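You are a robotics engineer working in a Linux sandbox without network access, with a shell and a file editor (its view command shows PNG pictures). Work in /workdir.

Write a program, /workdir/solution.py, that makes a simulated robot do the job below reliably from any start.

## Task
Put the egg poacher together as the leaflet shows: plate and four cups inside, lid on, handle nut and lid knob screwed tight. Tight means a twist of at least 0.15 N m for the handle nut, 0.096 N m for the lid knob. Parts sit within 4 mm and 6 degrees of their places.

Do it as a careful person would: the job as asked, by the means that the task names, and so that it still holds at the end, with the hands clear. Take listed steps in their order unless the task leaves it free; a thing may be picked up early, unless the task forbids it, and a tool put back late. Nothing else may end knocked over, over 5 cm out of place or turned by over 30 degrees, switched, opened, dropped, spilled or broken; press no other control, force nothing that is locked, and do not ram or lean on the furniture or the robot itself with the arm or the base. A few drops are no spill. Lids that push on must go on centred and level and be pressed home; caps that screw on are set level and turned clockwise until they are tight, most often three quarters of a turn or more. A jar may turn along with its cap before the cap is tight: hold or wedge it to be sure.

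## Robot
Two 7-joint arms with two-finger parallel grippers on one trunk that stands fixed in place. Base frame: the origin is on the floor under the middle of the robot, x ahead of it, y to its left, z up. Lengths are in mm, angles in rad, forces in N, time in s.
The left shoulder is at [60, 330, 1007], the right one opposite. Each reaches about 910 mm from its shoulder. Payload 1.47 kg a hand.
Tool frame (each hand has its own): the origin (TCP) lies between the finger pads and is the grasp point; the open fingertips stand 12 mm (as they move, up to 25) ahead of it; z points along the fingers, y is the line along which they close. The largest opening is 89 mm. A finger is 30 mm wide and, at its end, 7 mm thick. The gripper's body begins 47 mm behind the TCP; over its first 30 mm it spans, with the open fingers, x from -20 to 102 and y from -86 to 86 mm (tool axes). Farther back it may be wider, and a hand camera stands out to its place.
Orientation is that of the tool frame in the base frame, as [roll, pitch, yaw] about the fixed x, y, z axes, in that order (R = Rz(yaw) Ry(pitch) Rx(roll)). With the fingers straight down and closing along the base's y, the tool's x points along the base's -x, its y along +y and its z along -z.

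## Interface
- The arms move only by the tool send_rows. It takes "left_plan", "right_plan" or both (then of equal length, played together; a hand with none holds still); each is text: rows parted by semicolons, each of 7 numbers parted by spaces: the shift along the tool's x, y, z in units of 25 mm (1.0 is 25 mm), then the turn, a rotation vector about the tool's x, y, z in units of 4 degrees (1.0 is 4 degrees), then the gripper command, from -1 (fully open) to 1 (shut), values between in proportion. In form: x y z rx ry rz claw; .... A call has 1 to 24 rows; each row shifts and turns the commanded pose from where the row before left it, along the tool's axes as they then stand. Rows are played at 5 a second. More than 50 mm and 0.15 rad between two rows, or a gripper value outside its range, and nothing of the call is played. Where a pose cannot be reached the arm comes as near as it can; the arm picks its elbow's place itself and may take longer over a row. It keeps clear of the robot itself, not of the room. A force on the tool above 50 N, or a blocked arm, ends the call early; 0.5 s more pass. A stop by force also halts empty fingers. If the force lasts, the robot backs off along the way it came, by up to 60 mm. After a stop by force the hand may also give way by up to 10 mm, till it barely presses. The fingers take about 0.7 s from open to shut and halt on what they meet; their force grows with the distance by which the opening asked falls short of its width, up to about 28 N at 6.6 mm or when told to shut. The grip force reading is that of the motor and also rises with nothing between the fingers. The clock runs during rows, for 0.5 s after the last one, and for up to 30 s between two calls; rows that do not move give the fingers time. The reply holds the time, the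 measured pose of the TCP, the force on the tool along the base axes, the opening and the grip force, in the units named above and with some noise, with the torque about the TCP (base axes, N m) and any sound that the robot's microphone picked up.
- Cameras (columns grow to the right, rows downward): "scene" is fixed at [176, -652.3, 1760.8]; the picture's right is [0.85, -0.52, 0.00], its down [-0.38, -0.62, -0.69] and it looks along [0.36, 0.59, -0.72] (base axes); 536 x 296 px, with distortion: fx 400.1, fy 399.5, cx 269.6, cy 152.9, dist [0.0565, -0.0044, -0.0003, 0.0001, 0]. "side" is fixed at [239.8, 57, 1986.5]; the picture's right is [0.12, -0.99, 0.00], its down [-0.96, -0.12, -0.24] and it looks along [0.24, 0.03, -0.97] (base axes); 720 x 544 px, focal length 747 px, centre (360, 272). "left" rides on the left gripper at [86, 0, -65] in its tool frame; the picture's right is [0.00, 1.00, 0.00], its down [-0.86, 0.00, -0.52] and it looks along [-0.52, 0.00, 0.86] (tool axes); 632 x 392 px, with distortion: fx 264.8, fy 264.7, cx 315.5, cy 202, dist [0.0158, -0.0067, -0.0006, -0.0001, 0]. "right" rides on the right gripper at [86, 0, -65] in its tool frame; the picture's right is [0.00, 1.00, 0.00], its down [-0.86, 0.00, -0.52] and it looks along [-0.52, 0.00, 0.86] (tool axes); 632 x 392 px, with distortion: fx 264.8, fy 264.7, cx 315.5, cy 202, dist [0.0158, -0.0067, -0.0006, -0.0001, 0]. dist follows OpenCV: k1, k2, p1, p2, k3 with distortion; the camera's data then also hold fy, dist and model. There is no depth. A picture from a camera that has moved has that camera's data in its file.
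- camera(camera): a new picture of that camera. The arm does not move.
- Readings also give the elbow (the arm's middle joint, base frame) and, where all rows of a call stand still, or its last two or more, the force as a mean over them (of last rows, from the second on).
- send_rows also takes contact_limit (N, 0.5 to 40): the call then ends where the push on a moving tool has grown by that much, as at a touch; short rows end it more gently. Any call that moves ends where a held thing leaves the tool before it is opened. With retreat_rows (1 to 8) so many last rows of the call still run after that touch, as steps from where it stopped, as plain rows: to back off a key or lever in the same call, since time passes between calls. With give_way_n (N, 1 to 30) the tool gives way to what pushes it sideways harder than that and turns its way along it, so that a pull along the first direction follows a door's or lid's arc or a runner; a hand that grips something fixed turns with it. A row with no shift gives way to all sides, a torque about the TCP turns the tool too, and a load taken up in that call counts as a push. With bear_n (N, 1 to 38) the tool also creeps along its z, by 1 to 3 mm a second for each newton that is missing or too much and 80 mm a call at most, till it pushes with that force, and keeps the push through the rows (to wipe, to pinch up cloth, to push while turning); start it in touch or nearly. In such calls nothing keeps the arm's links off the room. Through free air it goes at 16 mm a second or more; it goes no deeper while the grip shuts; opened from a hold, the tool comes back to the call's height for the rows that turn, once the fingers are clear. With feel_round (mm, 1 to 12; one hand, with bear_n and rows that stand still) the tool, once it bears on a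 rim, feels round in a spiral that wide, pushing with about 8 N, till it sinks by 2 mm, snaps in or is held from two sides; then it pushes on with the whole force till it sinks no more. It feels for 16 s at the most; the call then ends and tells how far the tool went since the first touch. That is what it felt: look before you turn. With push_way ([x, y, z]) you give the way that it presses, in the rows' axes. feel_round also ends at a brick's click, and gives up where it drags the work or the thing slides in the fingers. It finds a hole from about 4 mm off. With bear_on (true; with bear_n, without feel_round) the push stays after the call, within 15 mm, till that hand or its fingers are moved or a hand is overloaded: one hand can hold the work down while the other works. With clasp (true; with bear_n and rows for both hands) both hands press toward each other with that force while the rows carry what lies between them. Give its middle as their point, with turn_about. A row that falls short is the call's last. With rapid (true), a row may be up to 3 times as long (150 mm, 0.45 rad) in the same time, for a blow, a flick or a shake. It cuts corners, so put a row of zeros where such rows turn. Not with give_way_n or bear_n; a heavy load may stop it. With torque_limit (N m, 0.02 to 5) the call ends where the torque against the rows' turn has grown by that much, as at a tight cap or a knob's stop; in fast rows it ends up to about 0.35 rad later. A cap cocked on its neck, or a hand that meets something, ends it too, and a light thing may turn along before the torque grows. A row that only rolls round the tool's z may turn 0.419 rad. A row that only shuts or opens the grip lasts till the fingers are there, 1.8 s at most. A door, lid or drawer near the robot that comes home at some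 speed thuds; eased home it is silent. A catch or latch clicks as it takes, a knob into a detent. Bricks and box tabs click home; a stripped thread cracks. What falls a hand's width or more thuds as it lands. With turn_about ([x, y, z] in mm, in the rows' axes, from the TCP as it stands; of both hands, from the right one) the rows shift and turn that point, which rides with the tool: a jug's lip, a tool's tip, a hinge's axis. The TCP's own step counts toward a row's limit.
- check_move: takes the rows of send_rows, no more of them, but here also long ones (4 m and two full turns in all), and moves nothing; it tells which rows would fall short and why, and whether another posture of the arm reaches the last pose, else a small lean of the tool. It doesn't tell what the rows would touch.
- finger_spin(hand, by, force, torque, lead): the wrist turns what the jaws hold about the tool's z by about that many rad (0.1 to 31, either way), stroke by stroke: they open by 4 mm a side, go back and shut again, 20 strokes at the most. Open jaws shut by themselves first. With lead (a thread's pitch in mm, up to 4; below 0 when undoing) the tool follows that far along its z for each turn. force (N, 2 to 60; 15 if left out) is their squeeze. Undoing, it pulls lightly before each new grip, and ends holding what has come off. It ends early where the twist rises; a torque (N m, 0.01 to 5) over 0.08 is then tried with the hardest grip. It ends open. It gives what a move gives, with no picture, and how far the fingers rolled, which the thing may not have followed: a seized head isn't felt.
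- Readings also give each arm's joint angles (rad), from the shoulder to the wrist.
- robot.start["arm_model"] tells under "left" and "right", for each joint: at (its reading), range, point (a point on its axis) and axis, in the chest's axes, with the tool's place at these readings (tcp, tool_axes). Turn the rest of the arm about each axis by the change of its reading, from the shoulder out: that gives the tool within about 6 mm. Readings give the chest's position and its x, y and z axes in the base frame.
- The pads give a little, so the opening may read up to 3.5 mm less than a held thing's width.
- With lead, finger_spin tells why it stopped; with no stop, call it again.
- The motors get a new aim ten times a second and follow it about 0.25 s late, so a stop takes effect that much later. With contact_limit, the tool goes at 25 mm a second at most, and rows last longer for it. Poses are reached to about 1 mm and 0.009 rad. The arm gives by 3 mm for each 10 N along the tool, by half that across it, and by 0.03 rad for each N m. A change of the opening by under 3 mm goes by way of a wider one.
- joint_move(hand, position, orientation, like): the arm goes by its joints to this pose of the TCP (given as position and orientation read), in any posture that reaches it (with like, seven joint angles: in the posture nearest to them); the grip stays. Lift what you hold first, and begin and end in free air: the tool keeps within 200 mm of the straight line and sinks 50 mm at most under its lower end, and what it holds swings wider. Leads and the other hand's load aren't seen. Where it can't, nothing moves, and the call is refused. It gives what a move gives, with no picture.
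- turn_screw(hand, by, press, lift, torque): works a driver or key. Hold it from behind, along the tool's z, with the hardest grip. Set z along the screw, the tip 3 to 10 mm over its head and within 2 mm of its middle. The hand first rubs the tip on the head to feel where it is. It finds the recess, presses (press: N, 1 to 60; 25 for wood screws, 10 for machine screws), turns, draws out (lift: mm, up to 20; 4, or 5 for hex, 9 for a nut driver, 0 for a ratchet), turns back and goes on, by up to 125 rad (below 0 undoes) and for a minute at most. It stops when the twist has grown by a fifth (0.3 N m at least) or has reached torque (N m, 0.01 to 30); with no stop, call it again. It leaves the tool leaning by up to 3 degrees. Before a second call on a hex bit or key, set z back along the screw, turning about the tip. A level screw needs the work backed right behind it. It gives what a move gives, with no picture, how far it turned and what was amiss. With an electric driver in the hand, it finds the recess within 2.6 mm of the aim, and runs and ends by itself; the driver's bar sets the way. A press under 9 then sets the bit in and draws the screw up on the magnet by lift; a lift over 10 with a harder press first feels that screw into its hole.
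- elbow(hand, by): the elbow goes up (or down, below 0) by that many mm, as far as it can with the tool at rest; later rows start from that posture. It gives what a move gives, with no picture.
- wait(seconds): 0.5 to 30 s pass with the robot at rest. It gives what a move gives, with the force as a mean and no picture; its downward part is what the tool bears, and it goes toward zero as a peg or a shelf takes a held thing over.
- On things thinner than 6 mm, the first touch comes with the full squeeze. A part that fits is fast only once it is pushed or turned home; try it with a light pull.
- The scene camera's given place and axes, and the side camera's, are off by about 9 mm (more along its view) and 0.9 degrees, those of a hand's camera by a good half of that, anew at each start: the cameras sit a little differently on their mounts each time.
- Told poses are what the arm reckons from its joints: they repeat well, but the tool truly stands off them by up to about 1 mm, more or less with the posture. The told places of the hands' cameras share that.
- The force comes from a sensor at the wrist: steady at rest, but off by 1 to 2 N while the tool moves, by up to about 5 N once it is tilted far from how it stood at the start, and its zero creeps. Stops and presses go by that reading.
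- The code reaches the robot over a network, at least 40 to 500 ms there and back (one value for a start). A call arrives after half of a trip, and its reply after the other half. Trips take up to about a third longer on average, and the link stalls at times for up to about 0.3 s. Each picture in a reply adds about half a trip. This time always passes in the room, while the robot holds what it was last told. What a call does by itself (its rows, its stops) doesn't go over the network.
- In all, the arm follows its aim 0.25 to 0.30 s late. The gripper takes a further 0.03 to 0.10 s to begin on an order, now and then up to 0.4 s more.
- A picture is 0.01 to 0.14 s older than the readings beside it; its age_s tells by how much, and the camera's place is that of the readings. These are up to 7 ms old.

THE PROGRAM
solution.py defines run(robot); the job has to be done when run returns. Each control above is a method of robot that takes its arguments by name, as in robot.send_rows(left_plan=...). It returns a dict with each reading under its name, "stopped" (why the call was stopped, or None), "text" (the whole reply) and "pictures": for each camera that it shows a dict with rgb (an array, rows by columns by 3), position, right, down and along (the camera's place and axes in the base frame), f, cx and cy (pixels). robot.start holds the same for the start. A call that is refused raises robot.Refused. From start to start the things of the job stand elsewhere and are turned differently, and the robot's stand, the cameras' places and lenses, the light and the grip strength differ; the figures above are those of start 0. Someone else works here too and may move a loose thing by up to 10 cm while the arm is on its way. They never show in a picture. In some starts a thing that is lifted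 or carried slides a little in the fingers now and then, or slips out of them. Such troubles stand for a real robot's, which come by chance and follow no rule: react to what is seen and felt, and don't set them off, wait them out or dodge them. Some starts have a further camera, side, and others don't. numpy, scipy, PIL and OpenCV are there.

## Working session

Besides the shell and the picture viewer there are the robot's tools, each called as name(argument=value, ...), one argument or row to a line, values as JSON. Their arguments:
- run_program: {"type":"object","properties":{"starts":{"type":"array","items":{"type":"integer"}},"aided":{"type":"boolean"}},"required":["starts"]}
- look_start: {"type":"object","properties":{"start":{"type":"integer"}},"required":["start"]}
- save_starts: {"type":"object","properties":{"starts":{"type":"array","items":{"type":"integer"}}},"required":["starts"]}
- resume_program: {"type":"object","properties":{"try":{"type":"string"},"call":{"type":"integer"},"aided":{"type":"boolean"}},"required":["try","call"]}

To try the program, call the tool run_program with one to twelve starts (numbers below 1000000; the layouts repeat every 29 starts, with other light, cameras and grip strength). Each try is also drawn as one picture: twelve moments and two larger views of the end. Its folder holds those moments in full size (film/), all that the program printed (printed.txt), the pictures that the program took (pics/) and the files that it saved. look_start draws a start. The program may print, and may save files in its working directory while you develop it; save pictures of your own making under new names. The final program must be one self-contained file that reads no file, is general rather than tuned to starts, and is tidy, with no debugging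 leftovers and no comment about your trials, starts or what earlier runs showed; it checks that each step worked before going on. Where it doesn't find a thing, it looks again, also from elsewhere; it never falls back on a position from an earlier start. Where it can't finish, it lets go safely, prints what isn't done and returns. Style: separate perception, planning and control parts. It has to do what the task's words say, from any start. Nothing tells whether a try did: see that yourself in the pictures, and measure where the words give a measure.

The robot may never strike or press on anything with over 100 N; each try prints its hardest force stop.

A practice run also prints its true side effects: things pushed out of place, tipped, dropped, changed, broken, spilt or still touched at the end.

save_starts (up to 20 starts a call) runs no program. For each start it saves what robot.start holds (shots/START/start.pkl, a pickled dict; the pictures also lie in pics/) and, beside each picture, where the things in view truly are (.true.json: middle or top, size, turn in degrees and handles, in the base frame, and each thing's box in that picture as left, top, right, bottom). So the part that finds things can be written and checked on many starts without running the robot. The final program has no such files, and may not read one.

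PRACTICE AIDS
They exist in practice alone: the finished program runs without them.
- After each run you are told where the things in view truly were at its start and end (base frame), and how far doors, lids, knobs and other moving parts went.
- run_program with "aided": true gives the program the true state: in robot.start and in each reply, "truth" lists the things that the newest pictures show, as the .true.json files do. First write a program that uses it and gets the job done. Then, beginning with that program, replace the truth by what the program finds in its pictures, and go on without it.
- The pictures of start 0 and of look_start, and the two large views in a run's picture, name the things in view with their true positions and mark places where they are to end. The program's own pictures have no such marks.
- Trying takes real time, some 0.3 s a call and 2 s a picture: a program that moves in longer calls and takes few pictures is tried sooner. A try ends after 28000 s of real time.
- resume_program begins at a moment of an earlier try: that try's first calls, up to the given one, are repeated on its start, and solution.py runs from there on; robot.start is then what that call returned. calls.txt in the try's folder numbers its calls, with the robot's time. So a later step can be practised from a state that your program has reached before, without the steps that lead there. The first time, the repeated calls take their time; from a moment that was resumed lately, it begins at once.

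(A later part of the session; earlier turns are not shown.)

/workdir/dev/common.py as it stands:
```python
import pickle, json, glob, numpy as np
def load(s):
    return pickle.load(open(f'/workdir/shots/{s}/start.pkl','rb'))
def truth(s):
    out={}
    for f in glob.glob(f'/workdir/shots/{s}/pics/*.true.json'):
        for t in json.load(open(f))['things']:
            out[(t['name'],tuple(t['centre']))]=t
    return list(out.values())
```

View /tmp/a.png

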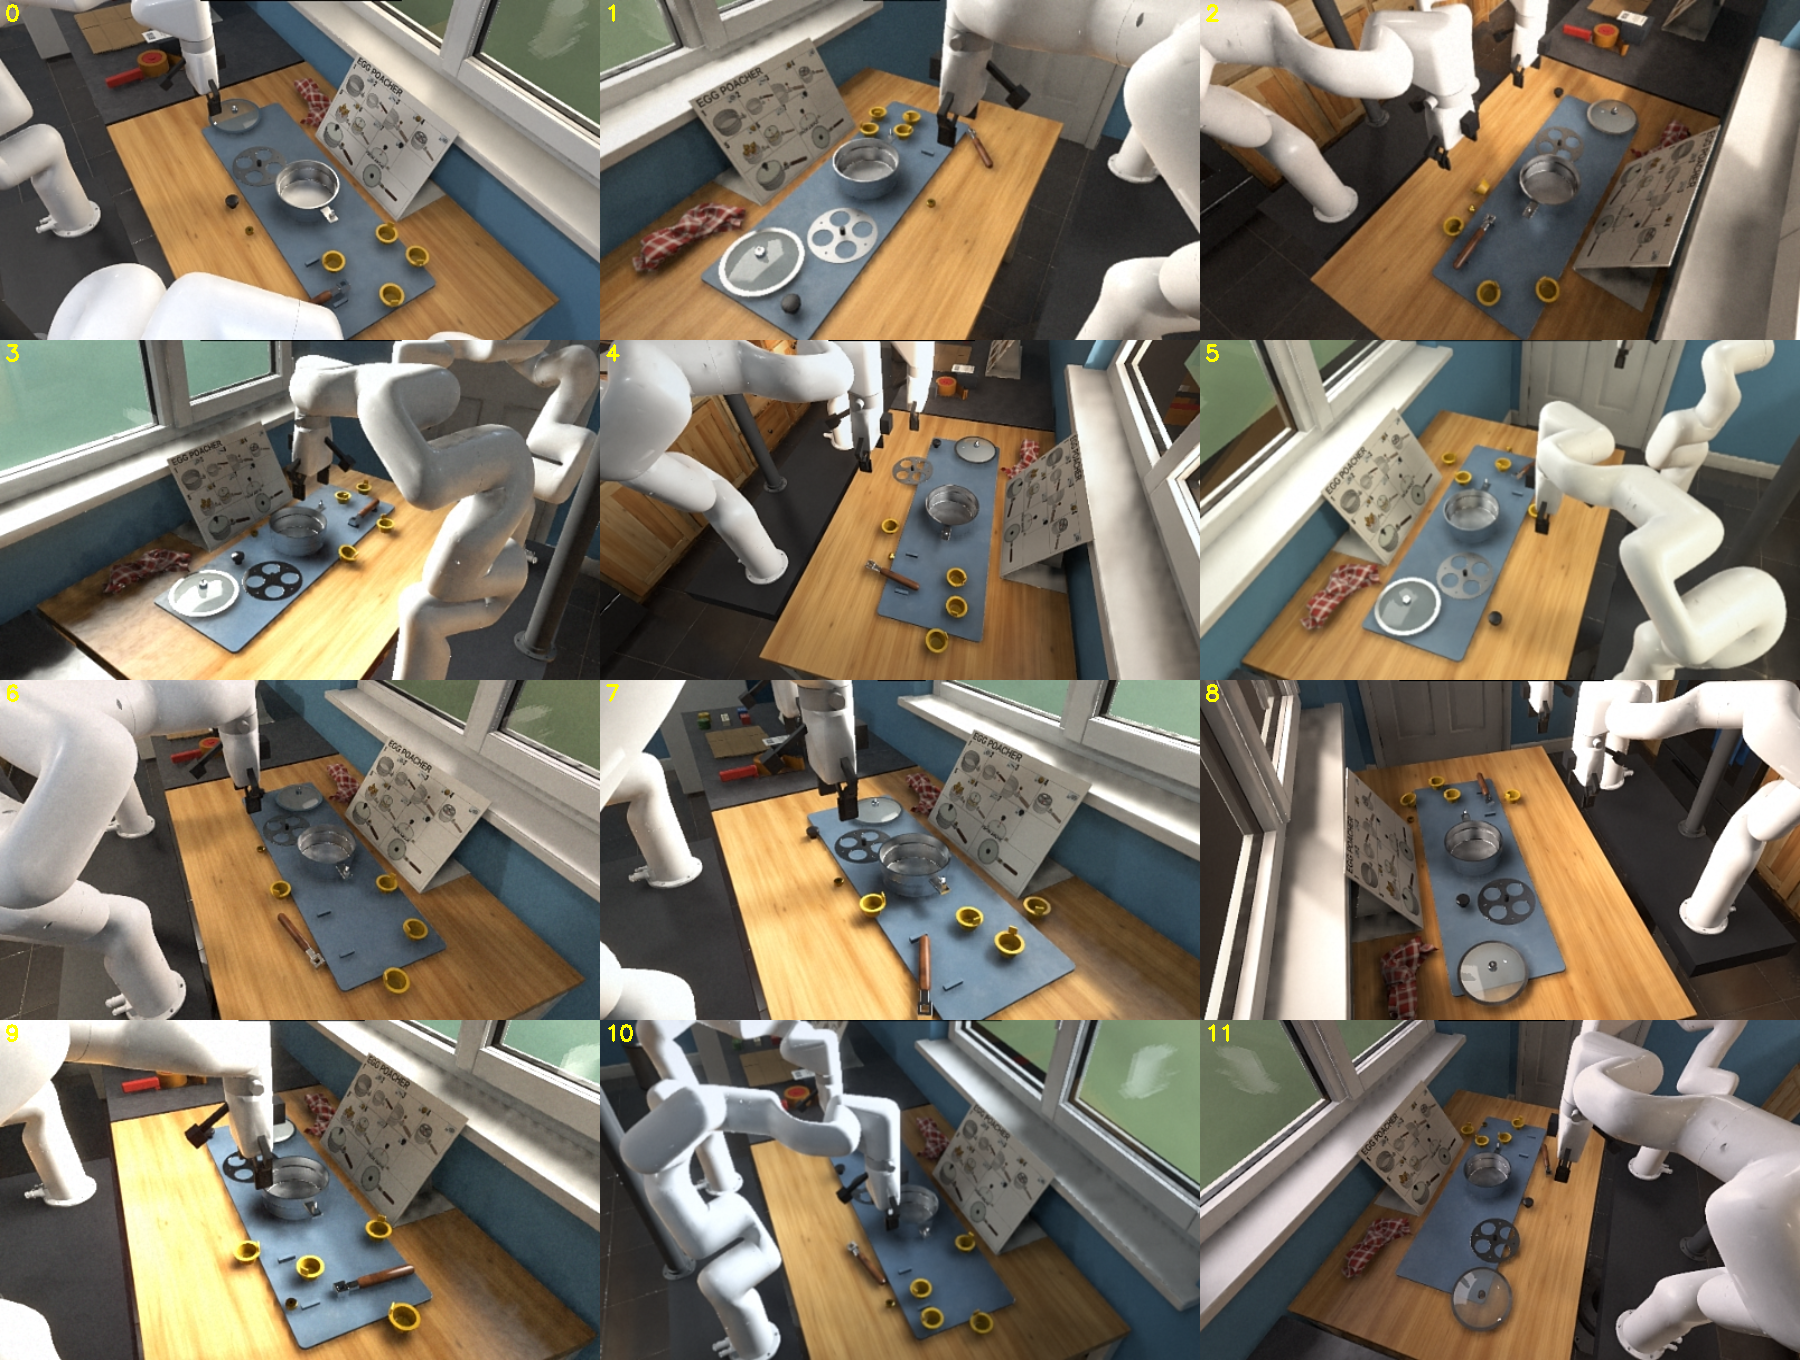

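View /tmp/b.png

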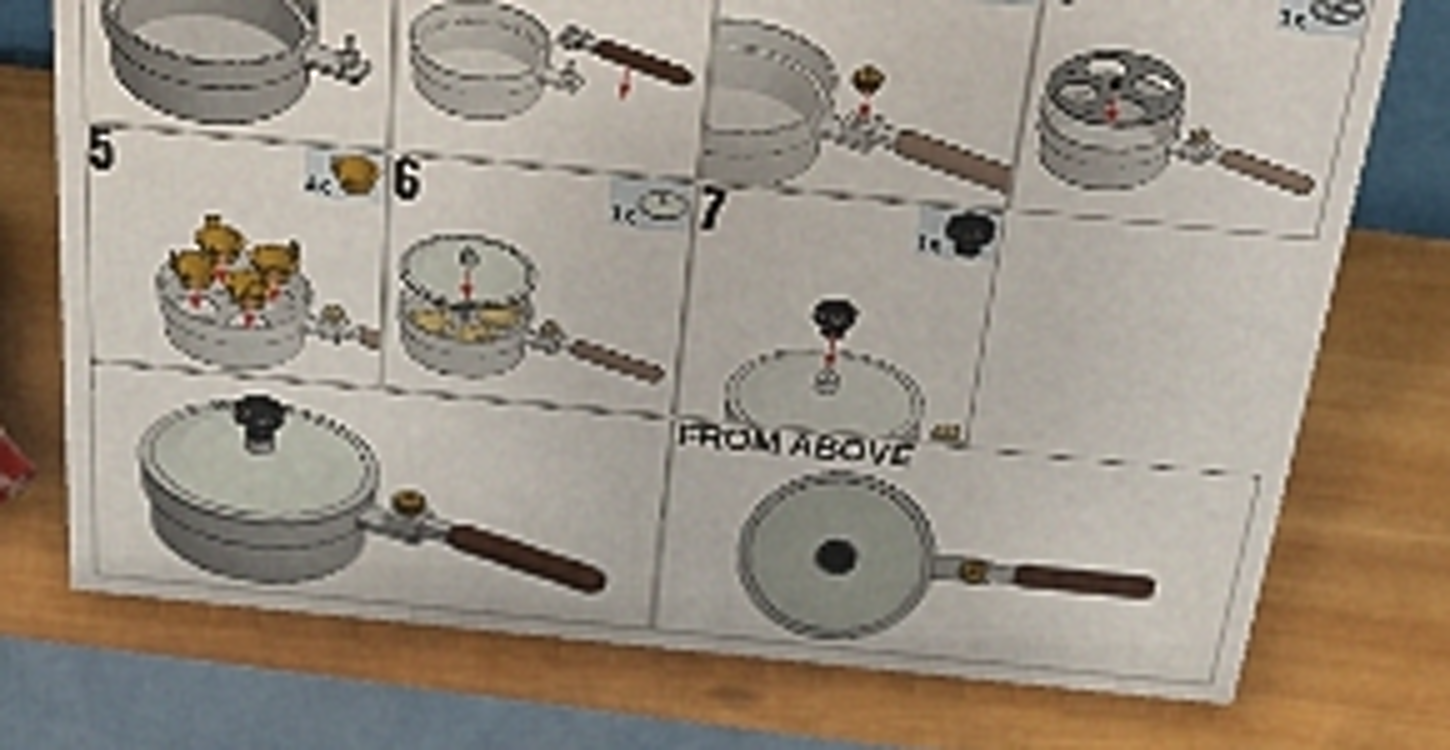

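```bash
cd /workdir/dev; python3 -c "
from common import *
for n in ['poacher pan','blue prep board','pan handle','handle nut','lid knob','cup plate','poacher lid']:
  print('==',n)
  for s in range(29):
    for t in truth(s):
        if t['name']==n: print(s,[int(x) for x in t['centre']],'yaw',int(t['yaw']),'tilt',t['tilt'],end=' | ')
  print()
print('cups')
for s in range(29):
    print(s,[(*[int(x) for x in t['centre']],int(t['yaw']),t['tilt']) for t in truth(s) if t['name']=='egg cup'])
print(set((t['name'],tuple(t['size'])) for s in range(29) for t in truth(s)))
"
```

```text
== poacher pan
0 [645, 29, 796] yaw -90 tilt 0 | 1 [695, 79, 796] yaw -90 tilt 0 | 2 [595, 29, 796] yaw -90 tilt 0 | 3 [595, -21, 796] yaw -90 tilt 0 | 4 [595, -21, 796] yaw -90 tilt 0 | 6 [595, -121, 796] yaw -90 tilt 0 | 7 [595, -21, 796] yaw -90 tilt 0 | 8 [645, -71, 796] yaw -90 tilt 0 | 9 [595, 29, 796] yaw -90 tilt 0 | 10 [595, -121, 796] yaw -90 tilt 0 | 11 [645, -71, 796] yaw -90 tilt 0 | 12 [645, -121, 796] yaw -90 tilt 0 | 15 [595, -21, 796] yaw -90 tilt 0 | 16 [595, -121, 796] yaw -90 tilt 0 | 17 [595, -71, 796] yaw -90 tilt 0 | 18 [695, -21, 796] yaw -90 tilt 0 | 19 [595, 29, 796] yaw -90 tilt 0 | 20 [645, -21, 796] yaw -90 tilt 0 | 21 [595, -121, 796] yaw -90 tilt 0 | 22 [595, -21, 796] yaw -90 tilt 0 | 23 [595, -21, 796] yaw -90 tilt 0 | 24 [645, 29, 796] yaw -90 tilt 0 | 25 [595, 79, 796] yaw -90 tilt 0 | 26 [645, -171, 796] yaw -90 tilt 0 | 27 [595, -21, 796] yaw -90 tilt 0 | 28 [595, -21, 796] yaw -90 tilt 0 | 
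== blue prep board
0 [645, 80, 751] yaw -90 tilt 0 | 2 [595, 80, 751] yaw -90 tilt 0 | 3 [595, 30, 751] yaw -90 tilt 0 | 4 [595, 30, 751] yaw -90 tilt 0 | 6 [595, -70, 751] yaw -90 tilt 0 | 7 [595, 30, 751] yaw -90 tilt 0 | 8 [645, -20, 751] yaw -90 tilt 0 | 9 [595, 80, 751] yaw -90 tilt 0 | 10 [595, -70, 751] yaw -90 tilt 0 | 12 [645, -70, 751] yaw -90 tilt 0 | 15 [595, 30, 751] yaw -90 tilt 0 | 16 [595, -70, 751] yaw -90 tilt 0 | 17 [595, -20, 751] yaw -90 tilt 0 | 18 [695, 30, 751] yaw -90 tilt 0 | 19 [595, 80, 751] yaw -90 tilt 0 | 20 [645, 30, 751] yaw -90 tilt 0 | 21 [595, -70, 751] yaw -90 tilt 0 | 22 [595, 30, 751] yaw -90 tilt 0 | 23 [595, 30, 751] yaw -90 tilt 0 | 25 [595, 130, 751] yaw -90 tilt 0 | 26 [645, -120, 751] yaw -90 tilt 0 | 27 [595, 30, 751] yaw -90 tilt 0 | 28 [595, 30, 751] yaw -90 tilt 0 | 
== pan handle
0 [498, -232, 762] yaw 178 tilt 23 | 1 [475, -188, 752] yaw 132 tilt 155 | 2 [500, -207, 770] yaw -90 tilt 0 | 3 [500, -257, 770] yaw -90 tilt 0 | 4 [460, -271, 762] yaw -12 tilt 0 | 5 [545, -364, 769] yaw -113 tilt 25 | 6 [409, -325, 751] yaw 103 tilt 17 | 7 [461, -269, 762] yaw 59 tilt 0 | 8 [541, -357, 769] yaw -89 tilt 22 | 9 [647, -262, 762] yaw -4 tilt 0 | 10 [405, -206, 751] yaw -77 tilt 17 | 11 [453, -239, 752] yaw -70 tilt 0 | 12 [550, -357, 770] yaw -90 tilt 0 | 13 [500, -297, 751] yaw 94 tilt 163 | 14 [536, -256, 760] yaw -154 tilt 20 | 15 [423, -295, 755] yaw -111 tilt 2 | 16 [403, -315, 757] yaw -24 tilt 6 | 17 [474, -395, 762] yaw 16 tilt 0 | 18 [516, -344, 751] yaw 85 tilt 17 | 19 [399, -188, 753] yaw -105 tilt 90 | 20 [597, -322, 762] yaw -119 tilt 0 | 21 [386, -333, 751] yaw 102 tilt 163 | 22 [411, -302, 753] yaw 99 tilt 90 | 23 [457, -253, 762] yaw -163 tilt 0 | 24 [550, -208, 770] yaw -90 tilt 0 | 25 [402, -10, 752] yaw -111 tilt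 27 | 26 [486, -315, 760] yaw -179 tilt 23 | 27 [490, -243, 761] yaw 53 tilt 20 | 28 [410, -10, 752] yaw -90 tilt 0 | 
== handle nut
0 [454, 43, 747] yaw 160 tilt 0 | 1 [500, 96, 747] yaw 77 tilt 0 | 2 [425, -122, 750] yaw 66 tilt 58 | 3 [727, 62, 757] yaw 109 tilt 0 | 4 [436, -200, 750] yaw 178 tilt 58 | 5 [661, -456, 750] yaw 17 tilt 58 | 6 [424, 38, 747] yaw 166 tilt 0 | 7 [417, 81, 747] yaw 134 tilt 0 | 8 [822, -276, 747] yaw 151 tilt 0 | 9 [463, -248, 757] yaw -140 tilt 0 | 10 [419, -362, 747] yaw -170 tilt 0 | 11 [778, -364, 757] yaw -121 tilt 0 | 12 [506, -53, 757] yaw -91 tilt 0 | 13 [519, -41, 747] yaw 155 tilt 0 | 14 [552, -97, 757] yaw 41 tilt 0 | 15 [402, 120, 747] yaw -139 tilt 0 | 16 [687, -340, 757] yaw 159 tilt 0 | 17 [537, -314, 757] yaw 62 tilt 0 | 18 [554, -205, 757] yaw -62 tilt 0 | 19 [405, 214, 747] yaw -170 tilt 0 | 20 [779, -158, 757] yaw -60 tilt 0 | 21 [504, -337, 757] yaw 18 tilt 0 | 22 [430, -28, 747] yaw 60 tilt 0 | 23 [772, -216, 747] yaw -142 tilt 0 | 24 [461, 149, 747] yaw 41 tilt 0 | 25 [540, -279, 757] yaw -77 tilt 0 | 26 [742, -472, 757] yaw -129 tilt 0 | 27 [510, -377, 757] yaw -4 tilt 0 | 28 [458, -22, 757] yaw 131 tilt 0 | 
== lid knob
0 [454, 154, 755] yaw 74 tilt 0 | 1 [613, 507, 765] yaw -151 tilt 0 | 2 [418, 480, 755] yaw -53 tilt 0 | 3 [672, 196, 765] yaw -99 tilt 0 | 4 [473, 385, 765] yaw -109 tilt 0 | 5 [453, 258, 755] yaw -164 tilt 0 | 6 [518, 326, 765] yaw 69 tilt 0 | 7 [429, 324, 755] yaw 27 tilt 0 | 8 [715, 131, 765] yaw 133 tilt 0 | 9 [463, 445, 765] yaw -13 tilt 0 | 10 [458, 221, 765] yaw 102 tilt 0 | 11 [466, 6, 755] yaw 158 tilt 0 | 12 [781, 67, 765] yaw 25 tilt 0 | 13 [559, 438, 765] yaw -4 tilt 0 | 14 [507, 370, 755] yaw 165 tilt 0 | 15 [397, 363, 755] yaw -34 tilt 0 | 16 [628, 58, 765] yaw 156 tilt 0 | 17 [399, 270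, 755] yaw -130 tilt 0 | 18 [576, 526, 755] yaw 16 tilt 180 | 19 [455, 482, 765] yaw -34 tilt 0 | 20 [502, 359, 765] yaw 167 tilt 0 | 21 [410, 246, 755] yaw 130 tilt 0 | 22 [473, 376, 765] yaw 33 tilt 0 | 23 [666, 213, 765] yaw 176 tilt 0 | 24 [458, 430, 755] yaw 140 tilt 0 | 25 [523, 344, 765] yaw -104 tilt 0 | 26 [591, 318, 756] yaw -32 tilt 65 | 27 [669, 208, 765] yaw 38 tilt 0 | 28 [501, 521, 755] yaw 151 tilt 180 | 
== cup plate
0 [590, 248, 761] yaw -90 tilt 0 | 1 [640, 298, 761] yaw -90 tilt 0 | 2 [540, 248, 761] yaw -90 tilt 0 | 3 [540, 198, 761] yaw -90 tilt 0 | 4 [405, 215, 758] yaw 91 tilt 5 | 5 [590, 148, 761] yaw -90 tilt 0 | 6 [540, 98, 761] yaw -90 tilt 0 | 7 [540, 198, 761] yaw -90 tilt 0 | 8 [590, 148, 761] yaw -90 tilt 0 | 9 [540, 248, 761] yaw -90 tilt 0 | 10 [540, 98, 761] yaw -90 tilt 0 | 11 [534, 187, 761] yaw 5 tilt 0 | 12 [465, 301, 759] yaw -161 tilt 5 | 13 [640, 198, 761] yaw -90 tilt 0 | 14 [640, 248, 761] yaw -90 tilt 0 | 15 [540, 198, 761] yaw -90 tilt 0 | 16 [402, 101, 758] yaw -2 tilt 5 | 17 [540, 148, 761] yaw -90 tilt 0 | 18 [640, 198, 761] yaw -90 tilt 0 | 19 [540, 248, 761] yaw -90 tilt 0 | 20 [456, 206, 758] yaw 175 tilt 5 | 21 [540, 98, 761] yaw -90 tilt 0 | 22 [403, 237, 758] yaw 4 tilt 5 | 23 [540, 198, 761] yaw -90 tilt 0 | 24 [590, 248, 761] yaw -90 tilt 0 | 25 [395, 243, 758] yaw -176 tilt 4 | 26 [590, 48, 761] yaw -90 tilt 0 | 27 [414, 247, 759] yaw -97 tilt 5 | 28 [413, 286, 759] yaw -60 tilt 5 | 
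== poacher lid
0 [624, 496, 776] yaw -161 tilt 0 | 1 [749, 452, 776] yaw -90 tilt 0 | 2 [646, 467, 776] yaw 8 tilt 0 | 3 [649, 352, 776] yaw -90 tilt 0 | 4 [642, 396, 776] yaw -100 tilt 0 | 5 [699, 302, 776] yaw -90 tilt 0 | 6 [649, 252, 776] yaw -90 tilt 0 | 7 [649, 352, 776] yaw -90 tilt 0 | 8 [683, 363, 776] yaw 86 tilt 0 | 9 [649, 402, 776] yaw -90 tilt 0 | 10 [626, 358, 775] yaw 98 tilt 6 | 11 [506, 384, 772] yaw -91 tilt 4 | 12 [699, 252, 776] yaw -90 tilt 0 | 13 [727, 406, 776] yaw -1 tilt 0 | 14 [587, 516, 772] yaw -91 tilt 4 | 15 [649, 352, 776] yaw -90 tilt 0 | 16 [643, 303, 776] yaw 11 tilt 0 | 17 [649, 302, 776] yaw -90 tilt 0 | 18 [749, 352, 776] yaw -90 tilt 0 | 19 [594, 499, 776] yaw -6 tilt 0 | 20 [699, 352, 776] yaw -90 tilt 0 | 21 [629, 343, 776] yaw 90 tilt 0 | 22 [627, 266, 776] yaw -84 tilt 0 | 23 [644, 413, 776] yaw 174 tilt 0 | 24 [699, 402, 776] yaw -90 tilt 0 | 25 [428, 542, 772] yaw -116 tilt 4 | 26 [699, 202, 776] yaw -90 tilt 0 | 27 [649, 352, 776] yaw -90 tilt 0 | 28 [649, 352, 776] yaw -90 tilt 0 | 
cups
0 [(761, -169, 773, -60, 0), (786, -263, 773, 149, 0), (590, -167, 773, 69, 0), (660, -315, 773, 152, 0)]
1 [(803, -70, 773, -70, 0), (829, -161, 773, 31, 0), (706, -117, 773, 83, 0), (720, -197, 773, -8, 0)]
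2 [(613, -302, 773, -21, 0), (734, -215, 773, 62, 0), (422, -203, 763, -81, 0), (410, -50, 765, 120, 69)]
3 [(424, -16, 767, 91, 18), (595, -416, 763, -169, 0), (614, -296, 773, 56, 0), (410, -235, 763, -133, 0)]
4 [(402, -95, 763, -74, 0), (664, -322, 773, 171, 0), (651, -233, 773, -123, 0), (627, -421, 763, -57, 0)]
5 [(753, -220, 773, -70, 0), (459, -166, 763, 85, 0), (643, -338, 773, -13, 0), (848, -311, 763, 98, 0)]
6 [(703, -270, 773, -70, 0), (683, -428, 773, 88, 0), (419, -162, 763, 133, 0), (565, -519, 763, 68, 0)]
7 [(781, -236, 763, 141, 0), (618, -199, 773, 177, 0), (449, -59, 773, -100, 0), (646, -296, 773, -53, 0)]
8 [(817, -362, 767, 88, 18), (450, -299, 763, -52, 0), (663, -343, 773, -66, 0), (705, -431, 773, -66, 0)]
9 [(724, -149, 773, -45, 0), (423, -85, 763, -107, 0), (531, -189, 773, 126, 0), (650, -364, 763, 43, 0)]
10 [(703, -270, 773, -70, 0), (511, -367, 773, 112, 0), (615, -518, 763, 5, 0), (499, -462, 773, 74, 0)]
11 [(835, -295, 763, -174, 0), (743, -238, 773, -107, 0), (655, -290, 773, -80, 0), (628, -404, 773, 169, 0)]
12 [(753, -270, 773, -70, 0), (452, -334, 763, -152, 0), (634, -334, 773, -175, 0), (753, -378, 773, 165, 0)]
13 [(657, -354, 773, 97, 0), (902, -256, 763, -153, 0), (705, -240, 773, -80, 0), (769, -409, 768, 2, 20)]
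14 [(764, -151, 773, -9, 0), (867, -255, 767, 56, 18), (673, -185, 773, 159, 0), (721, -361, 763, -4, 0)]
15 [(785, -298, 763, 122, 0), (650, -270, 773, -91, 0), (424, -111, 763, 3, 0), (678, -405, 768, -27, 24)]
16 [(597, -296, 773, -20, 0), (728, -410, 773, 99, 0), (403, -146, 763, 67, 0), (622, -519, 763, -14, 0)]
17 [(721, -238, 773, 157, 0), (766, -321, 763, 1, 0), (458, -243, 773, -122, 0), (670, -421, 773, 54, 0)]
18 [(715, -240, 773, -87, 0), (703, -420, 763, -69, 0), (497, -62, 763, -137, 0), (895, -281, 763, -35, 0)]
19 [(518, -202, 773, 3, 0), (775, -242, 763, 13, 0), (638, -215, 773, 26, 0), (521, -314, 773, -142, 0)]
20 [(816, -234, 763, -144, 0), (758, -366, 773, -80, 0), (457, -1, 765, 97, 69), (460, -87, 763, 124, 0)]
21 [(513, -459, 773, 110, 0), (722, -380, 773, 62, 0), (625, -400, 773, 169, 0), (616, -512, 763, 41, 0)]
22 [(703, -170, 773, -70, 0), (787, -262, 763, -174, 0), (578, -205, 773, -159, 0), (579, -424, 763, 8, 0)]
23 [(703, -170, 773, -70, 0), (792, -290, 763, 26, 0), (531, -363, 773, -144, 0), (698, -360, 773, 41, 0)]
24 [(749, 224, 773, -174, 0), (854, -209, 763, -157, 0), (637, -286, 773, 80, 0), (761, -312, 773, -2, 0)]
25 [(800, -184, 763, -26, 0), (557, -132, 773, -36, 0), (423, -216, 767, -86, 18), (709, -266, 773, -33, 0)]
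26 [(461, -227, 763, -17, 0), (830, -452, 763, -121, 0), (651, -343, 773, -17, 0), (466, -439, 763, -111, 0)]
27 [(798, -272, 763, -40, 0), (707, -196, 773, 77, 0), (414, -75, 763, -50, 0), (631, -340, 773, 158, 0)]
28 [(584, -425, 763, 29, 0), (483, -243, 773, 53, 0), (416, -154, 763, -18, 0), (716, -308, 773, 148, 0)]Traceback (most recent call last):
  File "<string>", line 12, in <module>
    print(set((t['name'],tuple(t['size'])) for s in range(29) for t in truth(s)))
          ~~~^^^^^^^^^^^^^^^^^^^^^^^^^^^^^^^^^^^^^^^^^^^^^^^^^^^^^^^^^^^^^^^^^^^
  File "<string>", line 12, in <genexpr>
    print(set((t['name'],tuple(t['size'])) for s in range(29) for t in truth(s)))
                               ~^^^^^^^^
KeyError: 'size'
```

```bash
cd /workdir/dev; python3 -c "
from common import *
import cv2
for k in range(3):
  ims=[]
  for s in range(k*12,k*12+12):
    d=load(min(s,28))
    im=cv2.resize(d['pictures']['side']['rgb'],(600,453))
    cv2.putText(im,str(s),(5,20),0,0.7,(255,255,0),2)
    ims.append(im)
  g=np.vstack([np.hstack(ims[i:i+3]) for i in range(0,12,3)])
  cv2.imwrite(f'/tmp/a{k}.png',g[...,::-1])
"
```

```text
(no output)
```

View /tmp/a0.png

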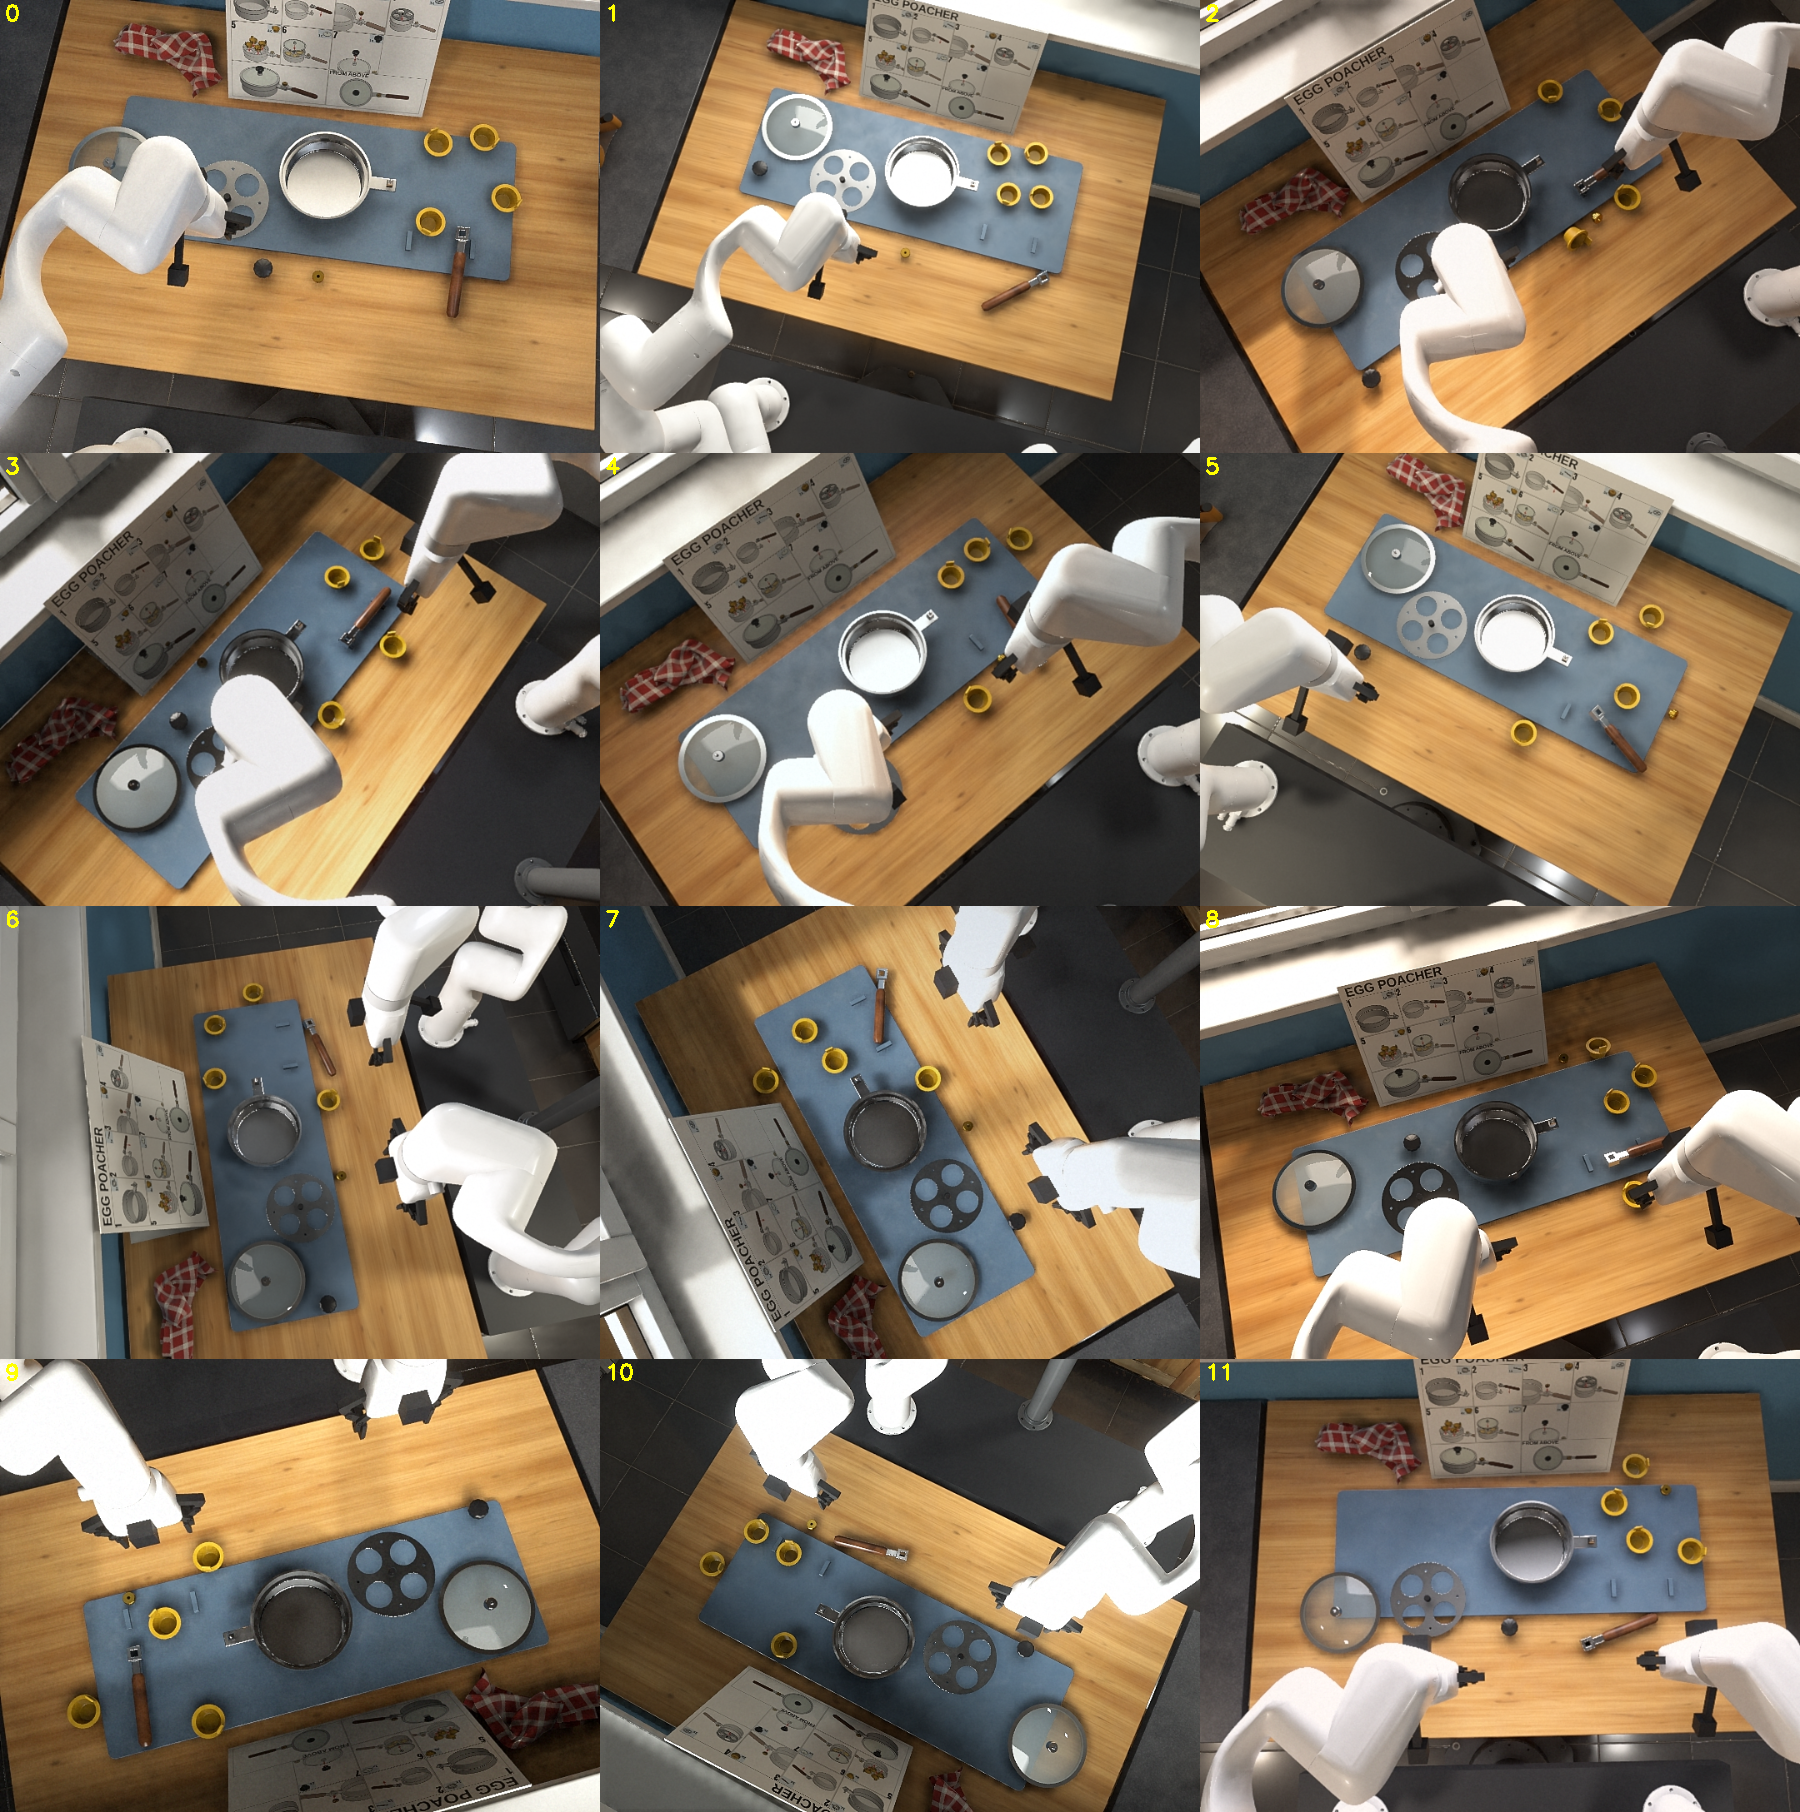

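```bash
cd /workdir/dev; python3 -c "
from common import *
for s in range(29):
    for t in truth(s):
        if 'size' not in t or t['name'] not in ['poacher pan','blue prep board','pan handle','handle nut','lid knob','cup plate','poacher lid','egg cup']: print(s,t)
for s in range(0,29,3):
    d=load(s); print(d['left_joint angles'],d['right_joint angles'],d['left_orientation'],d['right_orientation'], d['pictures']['left']['dist'],d['pictures']['left']['cx'])
" | cut -c1-260; python3 -c "
import pkgutil
print([m.name for m in pkgutil.iter_modules() if 'site-packages' in str(m.module_finder) or 'dist-packages' in str(m.module_finder)])"; which gcc g++ cc; python3 --version; df -h /workdir /tmp
cat > /workdir/solution.py <<'E'
import numpy as np, pickle
from scipy.spatial.transform import Rotation as Rot
def pose(r,h):
    return np.array(r[h+'_position'],float), Rot.from_euler('xyz',r[h+'_orientation']).as_matrix()
class B:
    def __init__(s,robot):
        s.robot=robot; s.r=robot.start; s.g={'left':-1,'right':-1}
    def move(s,h,p,R,**kw):
        p0,R0=pose(s.r,h)
        rv=Rot.from_matrix(R0.T@R).as_rotvec()
        n=max(1,int(np.ceil(max(np.linalg.norm(p-p0)/35,np.linalg.norm(rv)/0.13))))
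        rows=[]
        for i in range(n):
            Ri=R0@Rot.from_rotvec(rv*i/n).as_matrix()
            rows.append(' '.join('%.4f'%v for v in [*(Ri.T@(p-p0)/n/25),*(np.degrees(rv/n)/4),s.g[h]]))
        for i in range(0,n,24):
            s.r=s.robot.send_rows(**{h+'_plan':';'.join(rows[i:i+24])},**kw)
            if s.r['stopped']: print('STOP',s.r['stopped']); break
        p1,R1=pose(s.r,h)
        print(h,'err',(p1-p).round(1),np.degrees(Rot.from_matrix(R1.T@R).magnitude()).round(2),s.r[h+'_joint angles'],s.r['time'],list(s.r['pictures']))
def down(yaw=0,pitch=0):
    return Rot.from_euler('z',yaw,degrees=True).as_matrix()@Rot.from_euler('y',-pitch,degrees=True).as_matrix()@np.diag([-1.,1,-1])
def run(robot):
    b=B(robot)
    def view(h,pt,d,yaw,pitch):
        R=down(yaw,pitch)
        c=np.array(pt)-R@np.array([-.518,0,.855])*d
        b.move(h,c-R@np.array([86,0,-65.]),R)
        r=robot.camera(camera=h)
        return r
    r=view('left',[870,30,880],330,0,25)
    print(b.r['text']); print(r['text']); print(r.keys()); print(r['truth'])
    view('left',[870,30,880],230,0,25)
    view('left',[590,248,760],330,0,0)
    view('left',[590,248,760],200,0,0)
    view('left',[590,248,760],180,0,-30)
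    view('left',[590,248,760],200,0,35)
    view('left',[624,496,780],230,0,0)
    view('left',[624,496,790],170,0,0)
    view('left',[624,496,790],170,0,45)
    view('left',[454,154,755],260,0,0)
    view('left',[454,154,755],160,0,0)
    view('left',[454,154,755],170,-90,45)
    view('left',[454,154,755],300,-90,0)
    view('left',[454,43,747],160,-90,0)
    view('left',[454,300,747],400,0,0)
    view('right',[645,-70,820],300,0,0)
    view('right',[645,-70,820],160,0,0)
    view('right',[645,-70,820],160,0,55)
    view('right',[645,-70,820],160,90,0)
    view('right',[645,-70,820],160,90,45)
    view('right',[645,55,820],220,90,0)
    view('right',[645,55,820],200,90,-30)
    view('right',[590,-167,780],260,0,0)
    view('right',[590,-167,780],160,0,0)
    view('right',[590,-167,780],160,0,-30)
    view('right',[590,-167,780],170,0,40)
    view('right',[540,-232,762],200,0,0)
    view('right',[560,-232,762],165,0,0)
    view('right',[520,-232,762],180,90,-20)
    view('right',[520,-232,762],180,90,40)
E
```

```text
12 {'name': 'poacher leaflet', 'centre': [925.0, -70.0, 873.0], 'size': [420.0, 193.0, 265.0], 'yaw': -90.0, 'tilt': 0, 'foot_top_z': [740.0, 1005.0], 'box': [33, 242, 355, 404]}
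12 {'name': 'red napkin', 'centre': [905.0, 291.0, 762.0], 'corners': [[804.0, 209.0, 750.0], [860.0, 154.0, 753.0], [964.0, 386.0, 744.0], [914.0, 404.0, 759.0]], 'top_z': 800.0, 'own_corners': [[964.0, 386.0, 744.0], [896.0, 295.0, 741.0], [804.0, 209.0, 750
21 {'name': 'poacher leaflet', 'centre': [863.0, -81.0, 873.0], 'size': [420.0, 193.0, 265.0], 'yaw': -89.0, 'tilt': 0, 'foot_top_z': [740.0, 1005.0], 'box': [100, 299, 369, 404]}
[1.199, -0.384, -0.813, 2.025, -0.281, 1.395, -2.667] [-0.469, 0.129, -0.265, 1.627, 0.035, 1.388, 2.402] [3.141, 0.0, -3.141] [-3.14, 0.002, -3.14] [ 0.0158 -0.0067 -0.0006 -0.0001  0.    ] 315.5
[0.677, -0.3, -0.25, 2.042, -0.073, 1.391, -2.69] [1.353, -0.642, -0.792, 2.18, -0.445, 1.459, -2.416] [3.142, -0.002, -3.14] [-3.14, 0.0, 3.141] [ 0.0158 -0.0067 -0.0006 -0.0001  0.    ] 315.5
[1.058, -0.361, -0.372, 2.016, -0.131, 1.464, -2.421] [1.019, -0.49, -0.372, 2.128, -0.173, 1.477, -2.44] [-3.141, 0.002, -3.142] [3.141, -0.001, -3.14] [ 0.0158 -0.0067 -0.0006 -0.0001  0.    ] 315.5
[1.447, -0.773, -0.785, 2.108, -0.518, 1.627, -2.351] [0.915, -0.162, -0.407, 2.063, -0.07, 1.23, -2.606] [3.141, 0.002, 3.14] [-3.14, 0.0, 3.141] [ 0.0158 -0.0067 -0.0006 -0.0001  0.    ] 315.5
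[0.065, 0.524, 0.515, 1.194, -0.251, 1.482, -2.599] [1.616, -0.784, -1.061, 2.093, -0.665, 1.515, -2.386] [-3.142, 0.003, -3.14] [-3.141, 0.002, 3.141] [ 0.0158 -0.0067 -0.0006 -0.0001  0.    ] 315.5
[0.635, -0.398, -0.257, 2.066, -0.099, 1.461, -2.735] [1.018, -0.365, -0.339, 1.963, -0.119, 1.525, -2.438] [3.14, 0.0, 3.14] [-3.14, 0.0, -3.14] [ 0.0158 -0.0067 -0.0006 -0.0001  0.    ] 315.5
[0.661, -0.374, -0.284, 2.234, -0.108, 1.269, -2.712] [1.065, -0.426, -0.396, 2.11, -0.162, 1.429, -2.419] [3.14, 0.0, -3.142] [-3.142, 0.0, -3.14] [ 0.0158 -0.0067 -0.0006 -0.0001  0.    ] 315.5
[0.464, 0.051, 0.152, 1.922, -0.009, 1.169, -2.524] [-0.963, -0.59, 0.698, 2.208, 0.374, 1.417, 2.731] [3.142, 0.0, -3.142] [3.138, 0.002, 3.14] [ 0.0158 -0.0067 -0.0006 -0.0001  0.    ] 315.5
[1.435, -0.812, -0.78, 2.14, -0.539, 1.634, -2.34] [0.656, -0.182, 0.023, 1.815, 0.003, 1.508, -2.463] [3.14, 0.001, -3.14] [-3.142, 0.0, 3.14] [ 0.0158 -0.0067 -0.0006 -0.0001  0.    ] 315.5
[0.681, -0.3, -0.255, 2.08, -0.077, 1.353, -2.688] [1.072, -0.403, -0.393, 2.093, -0.155, 1.426, -2.416] [3.141, 0.0, -3.14] [-3.14, 0.002, -3.138] [ 0.0158 -0.0067 -0.0006 -0.0001  0.    ] 315.5
['OpenGL', 'PIL', 'absl', 'etils', 'fsspec', 'glfw', 'importlib_resources', 'mujoco', 'numpy', 'scipy', 'typing_extensions', 'zipp']
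Python 3.13.15
Filesystem      Size  Used Avail Use% Mounted on
/dev/vda        252G  1.5G   80G   2% /
/dev/vda        252G  1.5G   80G   2% /which: no gcc in (/usr/local/sbin:/usr/local/bin:/usr/sbin:/usr/bin:/sbin:/bin)
which: no g++ in (/usr/local/sbin:/usr/local/bin:/usr/sbin:/usr/bin:/sbin:/bin)
which: no cc in (/usr/local/sbin:/usr/local/bin:/usr/sbin:/usr/bin:/sbin:/bin)
```

run_program(
  starts=[0],
  aided=true,
)

```text
start 0: the program ran to its end; ended at 69 s after 60 calls; force stops 0; side effects: none; picture: runs/003_start0/film.png
truly, at the start (base frame, mm): pan handle middle [498.0, -232.0, 762.0], turned 178.0 degrees; cup plate middle [590.0, 248.0, 761.0], turned -90.0 degrees; egg cup middle [761.0, -169.0, 773.0], turned -60.0 degrees; egg cup middle [786.0, -263.0, 773.0], turned 149.0 degrees; egg cup middle [590.0, -167.0, 773.0], turned 69.0 degrees; egg cup middle [660.0, -315.0, 773.0], turned 152.0 degrees; poacher lid middle [624.0, 496.0, 776.0], turned -161.0 degrees; handle nut middle [454.0, 43.0, 747.0], turned 160.0 degrees; lid knob middle [454.0, 154.0, 755.0], turned 74.0 degrees; poacher pan middle [645.0, 29.0, 796.0], turned -90.0 degrees; blue prep board middle [645.0, 80.0, 751.0], turned -90.0 degrees
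truly, at the end (base frame, mm): pan handle middle [498.0, -232.0, 762.0], turned 178.0 degrees; cup plate middle [590.0, 248.0, 761.0], turned -90.0 degrees; egg cup middle [761.0, -169.0, 773.0], turned -60.0 degrees; egg cup middle [786.0, -263.0, 773.0], turned 149.0 degrees; egg cup middle [590.0, -167.0, 773.0], turned 69.0 degrees; egg cup middle [660.0, -315.0, 773.0], turned 152.0 degrees; poacher lid middle [624.0, 496.0, 776.0], turned -161.0 degrees; handle nut middle [454.0, 43.0, 747.0], turned 160.0 degrees; lid knob middle [454.0, 154.0, 755.0], turned 74.0 degrees; poacher pan middle [645.0, 29.0, 796.0], turned -90.0 degrees; blue prep board middle [645.0, 80.0, 751.0], turned -90.0 degrees
.082, -0.084, 1.121, -2.897] 9.5 []
left err [-0.1 -0.4  0. ] 0.3 [0.436, 0.295, -0.297, 1.986, 0.113, 0.881, -3.063] 11.2 []
left err [ 0.  -0.5  0.1] 0.22 [0.145, 1.04, -0.07, 0.805, 0.113, 1.817, -3.047] 13.0 []
left err [-0.9  0.9 -0. ] 0.32 [-1.262, 0.288, 1.326, 2.506, -1.848, 0.271, -1.408] 16.6 []
left err [ 0.2  0.2 -1. ] 0.28 [-1.269, 0.742, 1.255, 1.719, -0.74, 1.251, -2.976] 19.1 []
left err [0.4 0.2 0.2] 0.21 [-1.122, 0.845, 1.14, 1.62, -0.805, 1.223, -2.955] 20.3 []
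left err [-0.2  0.3  0. ] 0.34 [-1.667, 0.763, 1.148, 2.241, -2.175, 0.138, -1.862] 22.7 []
left err [-0.5 -1.  -1. ] 0.17 [-1.58, 0.4, 2.11, 2.407, -0.41, 0.991, -2.34] 25.6 []
left err [1.4 0.9 0. ] 0.4 [-1.546, -0.3, 1.958, 2.339, 0.415, 0.731, -3.026] 27.2 []
left err [  3.2 -50.8  14.3] 85.5 [-2.435, -0.059, 2.824, 2.464, 0.145, 0.524, -3.067] 28.6 []
left err [   3.6  -60.9 -119.5] 78.67 [-2.429, -0.054, 2.817, 2.464, 0.127, 0.527, -3.061] 29.6 []
left err [  3.8 116.2   8.4] 75.37 [-2.665, -0.061, 3.068, 2.45, 0.072, 0.538, -3.054] 30.7 []
left err [-1.4  0.7 -0.7] 0.52 [-2.283, 0.876, 2.618, 2.475, -0.393, 1.47, -2.595] 33.0 []
right err [ 1.2 -1.5  0.7] 0.38 [-1.787, -0.998, 1.518, 1.379, 1.007, 1.717, 3.06] 37.6 []
right err [-0.6  1.6 -0.6] 0.42 [-2.018, -1.176, 1.73, 1.243, 1.154, 1.56, 3.056] 39.2 []
right err [ 0.   0.1 -0.1] 0.14 [-1.204, -1.494, 1.756, 2.155, 2.019, 0.459, 2.646] 41.7 []
right err [-0.4 -0.4  0.5] 0.36 [-1.99, -1.271, 1.595, 1.255, 1.278, 1.637, 1.466] 45.2 []
right err [ 0.2  0.6 -0.2] 0.1 [-2.203, -1.056, 1.869, 1.632, 1.714, 1.714, 0.984] 47.4 []
right err [-0.4 -0.3 -0.4] 0.36 [-2.197, -1.23, 1.662, 0.709, 1.278, 1.775, 1.792] 49.7 []
right err [ -1.5 -58.2  20.1] 26.33 [-2.414, -1.258, 1.777, 0.305, 1.218, 1.834, 1.974] 50.7 []
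right err [ 0.4 -0.5 -0.2] 0.43 [-1.653, -1.192, 1.367, 1.847, 1.154, 1.651, 2.735] 54.2 []
right err [-0.1  0.   0.4] 0.61 [-1.819, -1.29, 1.559, 1.728, 1.285, 1.541, 2.733] 55.5 []
right err [-3.   0.7  1.1] 2.36 [-2.546, -1.374, 1.726, 0.67, 1.288, 2.114, 3.056] 57.1 []
right err [ 0.6 -0.7 -0. ] 0.27 [-1.154, -1.658, 1.607, 2.456, 2.004, 1.004, 2.583] 59.8 []
right err [ 0.1  0.7 -0.4] 0.17 [-1.665, -1.351, 1.401, 2.066, 1.299, 1.611, 2.529] 61.8 []
right err [0.7 0.3 0. ] 0.1 [-1.782, -1.363, 1.497, 1.943, 1.351, 1.562, 2.552] 62.9 []
right err [-0.8 -0.4  0.5] 0.33 [-1.534, -1.379, 1.515, 1.99, 1.045, 1.415, 1.211] 66.3 []
right err [-0.6  0.7 -0.2] 0.29 [-2.222, -0.902, 1.789, 2.103, 1.417, 1.688, 0.522] 68.8 []
```

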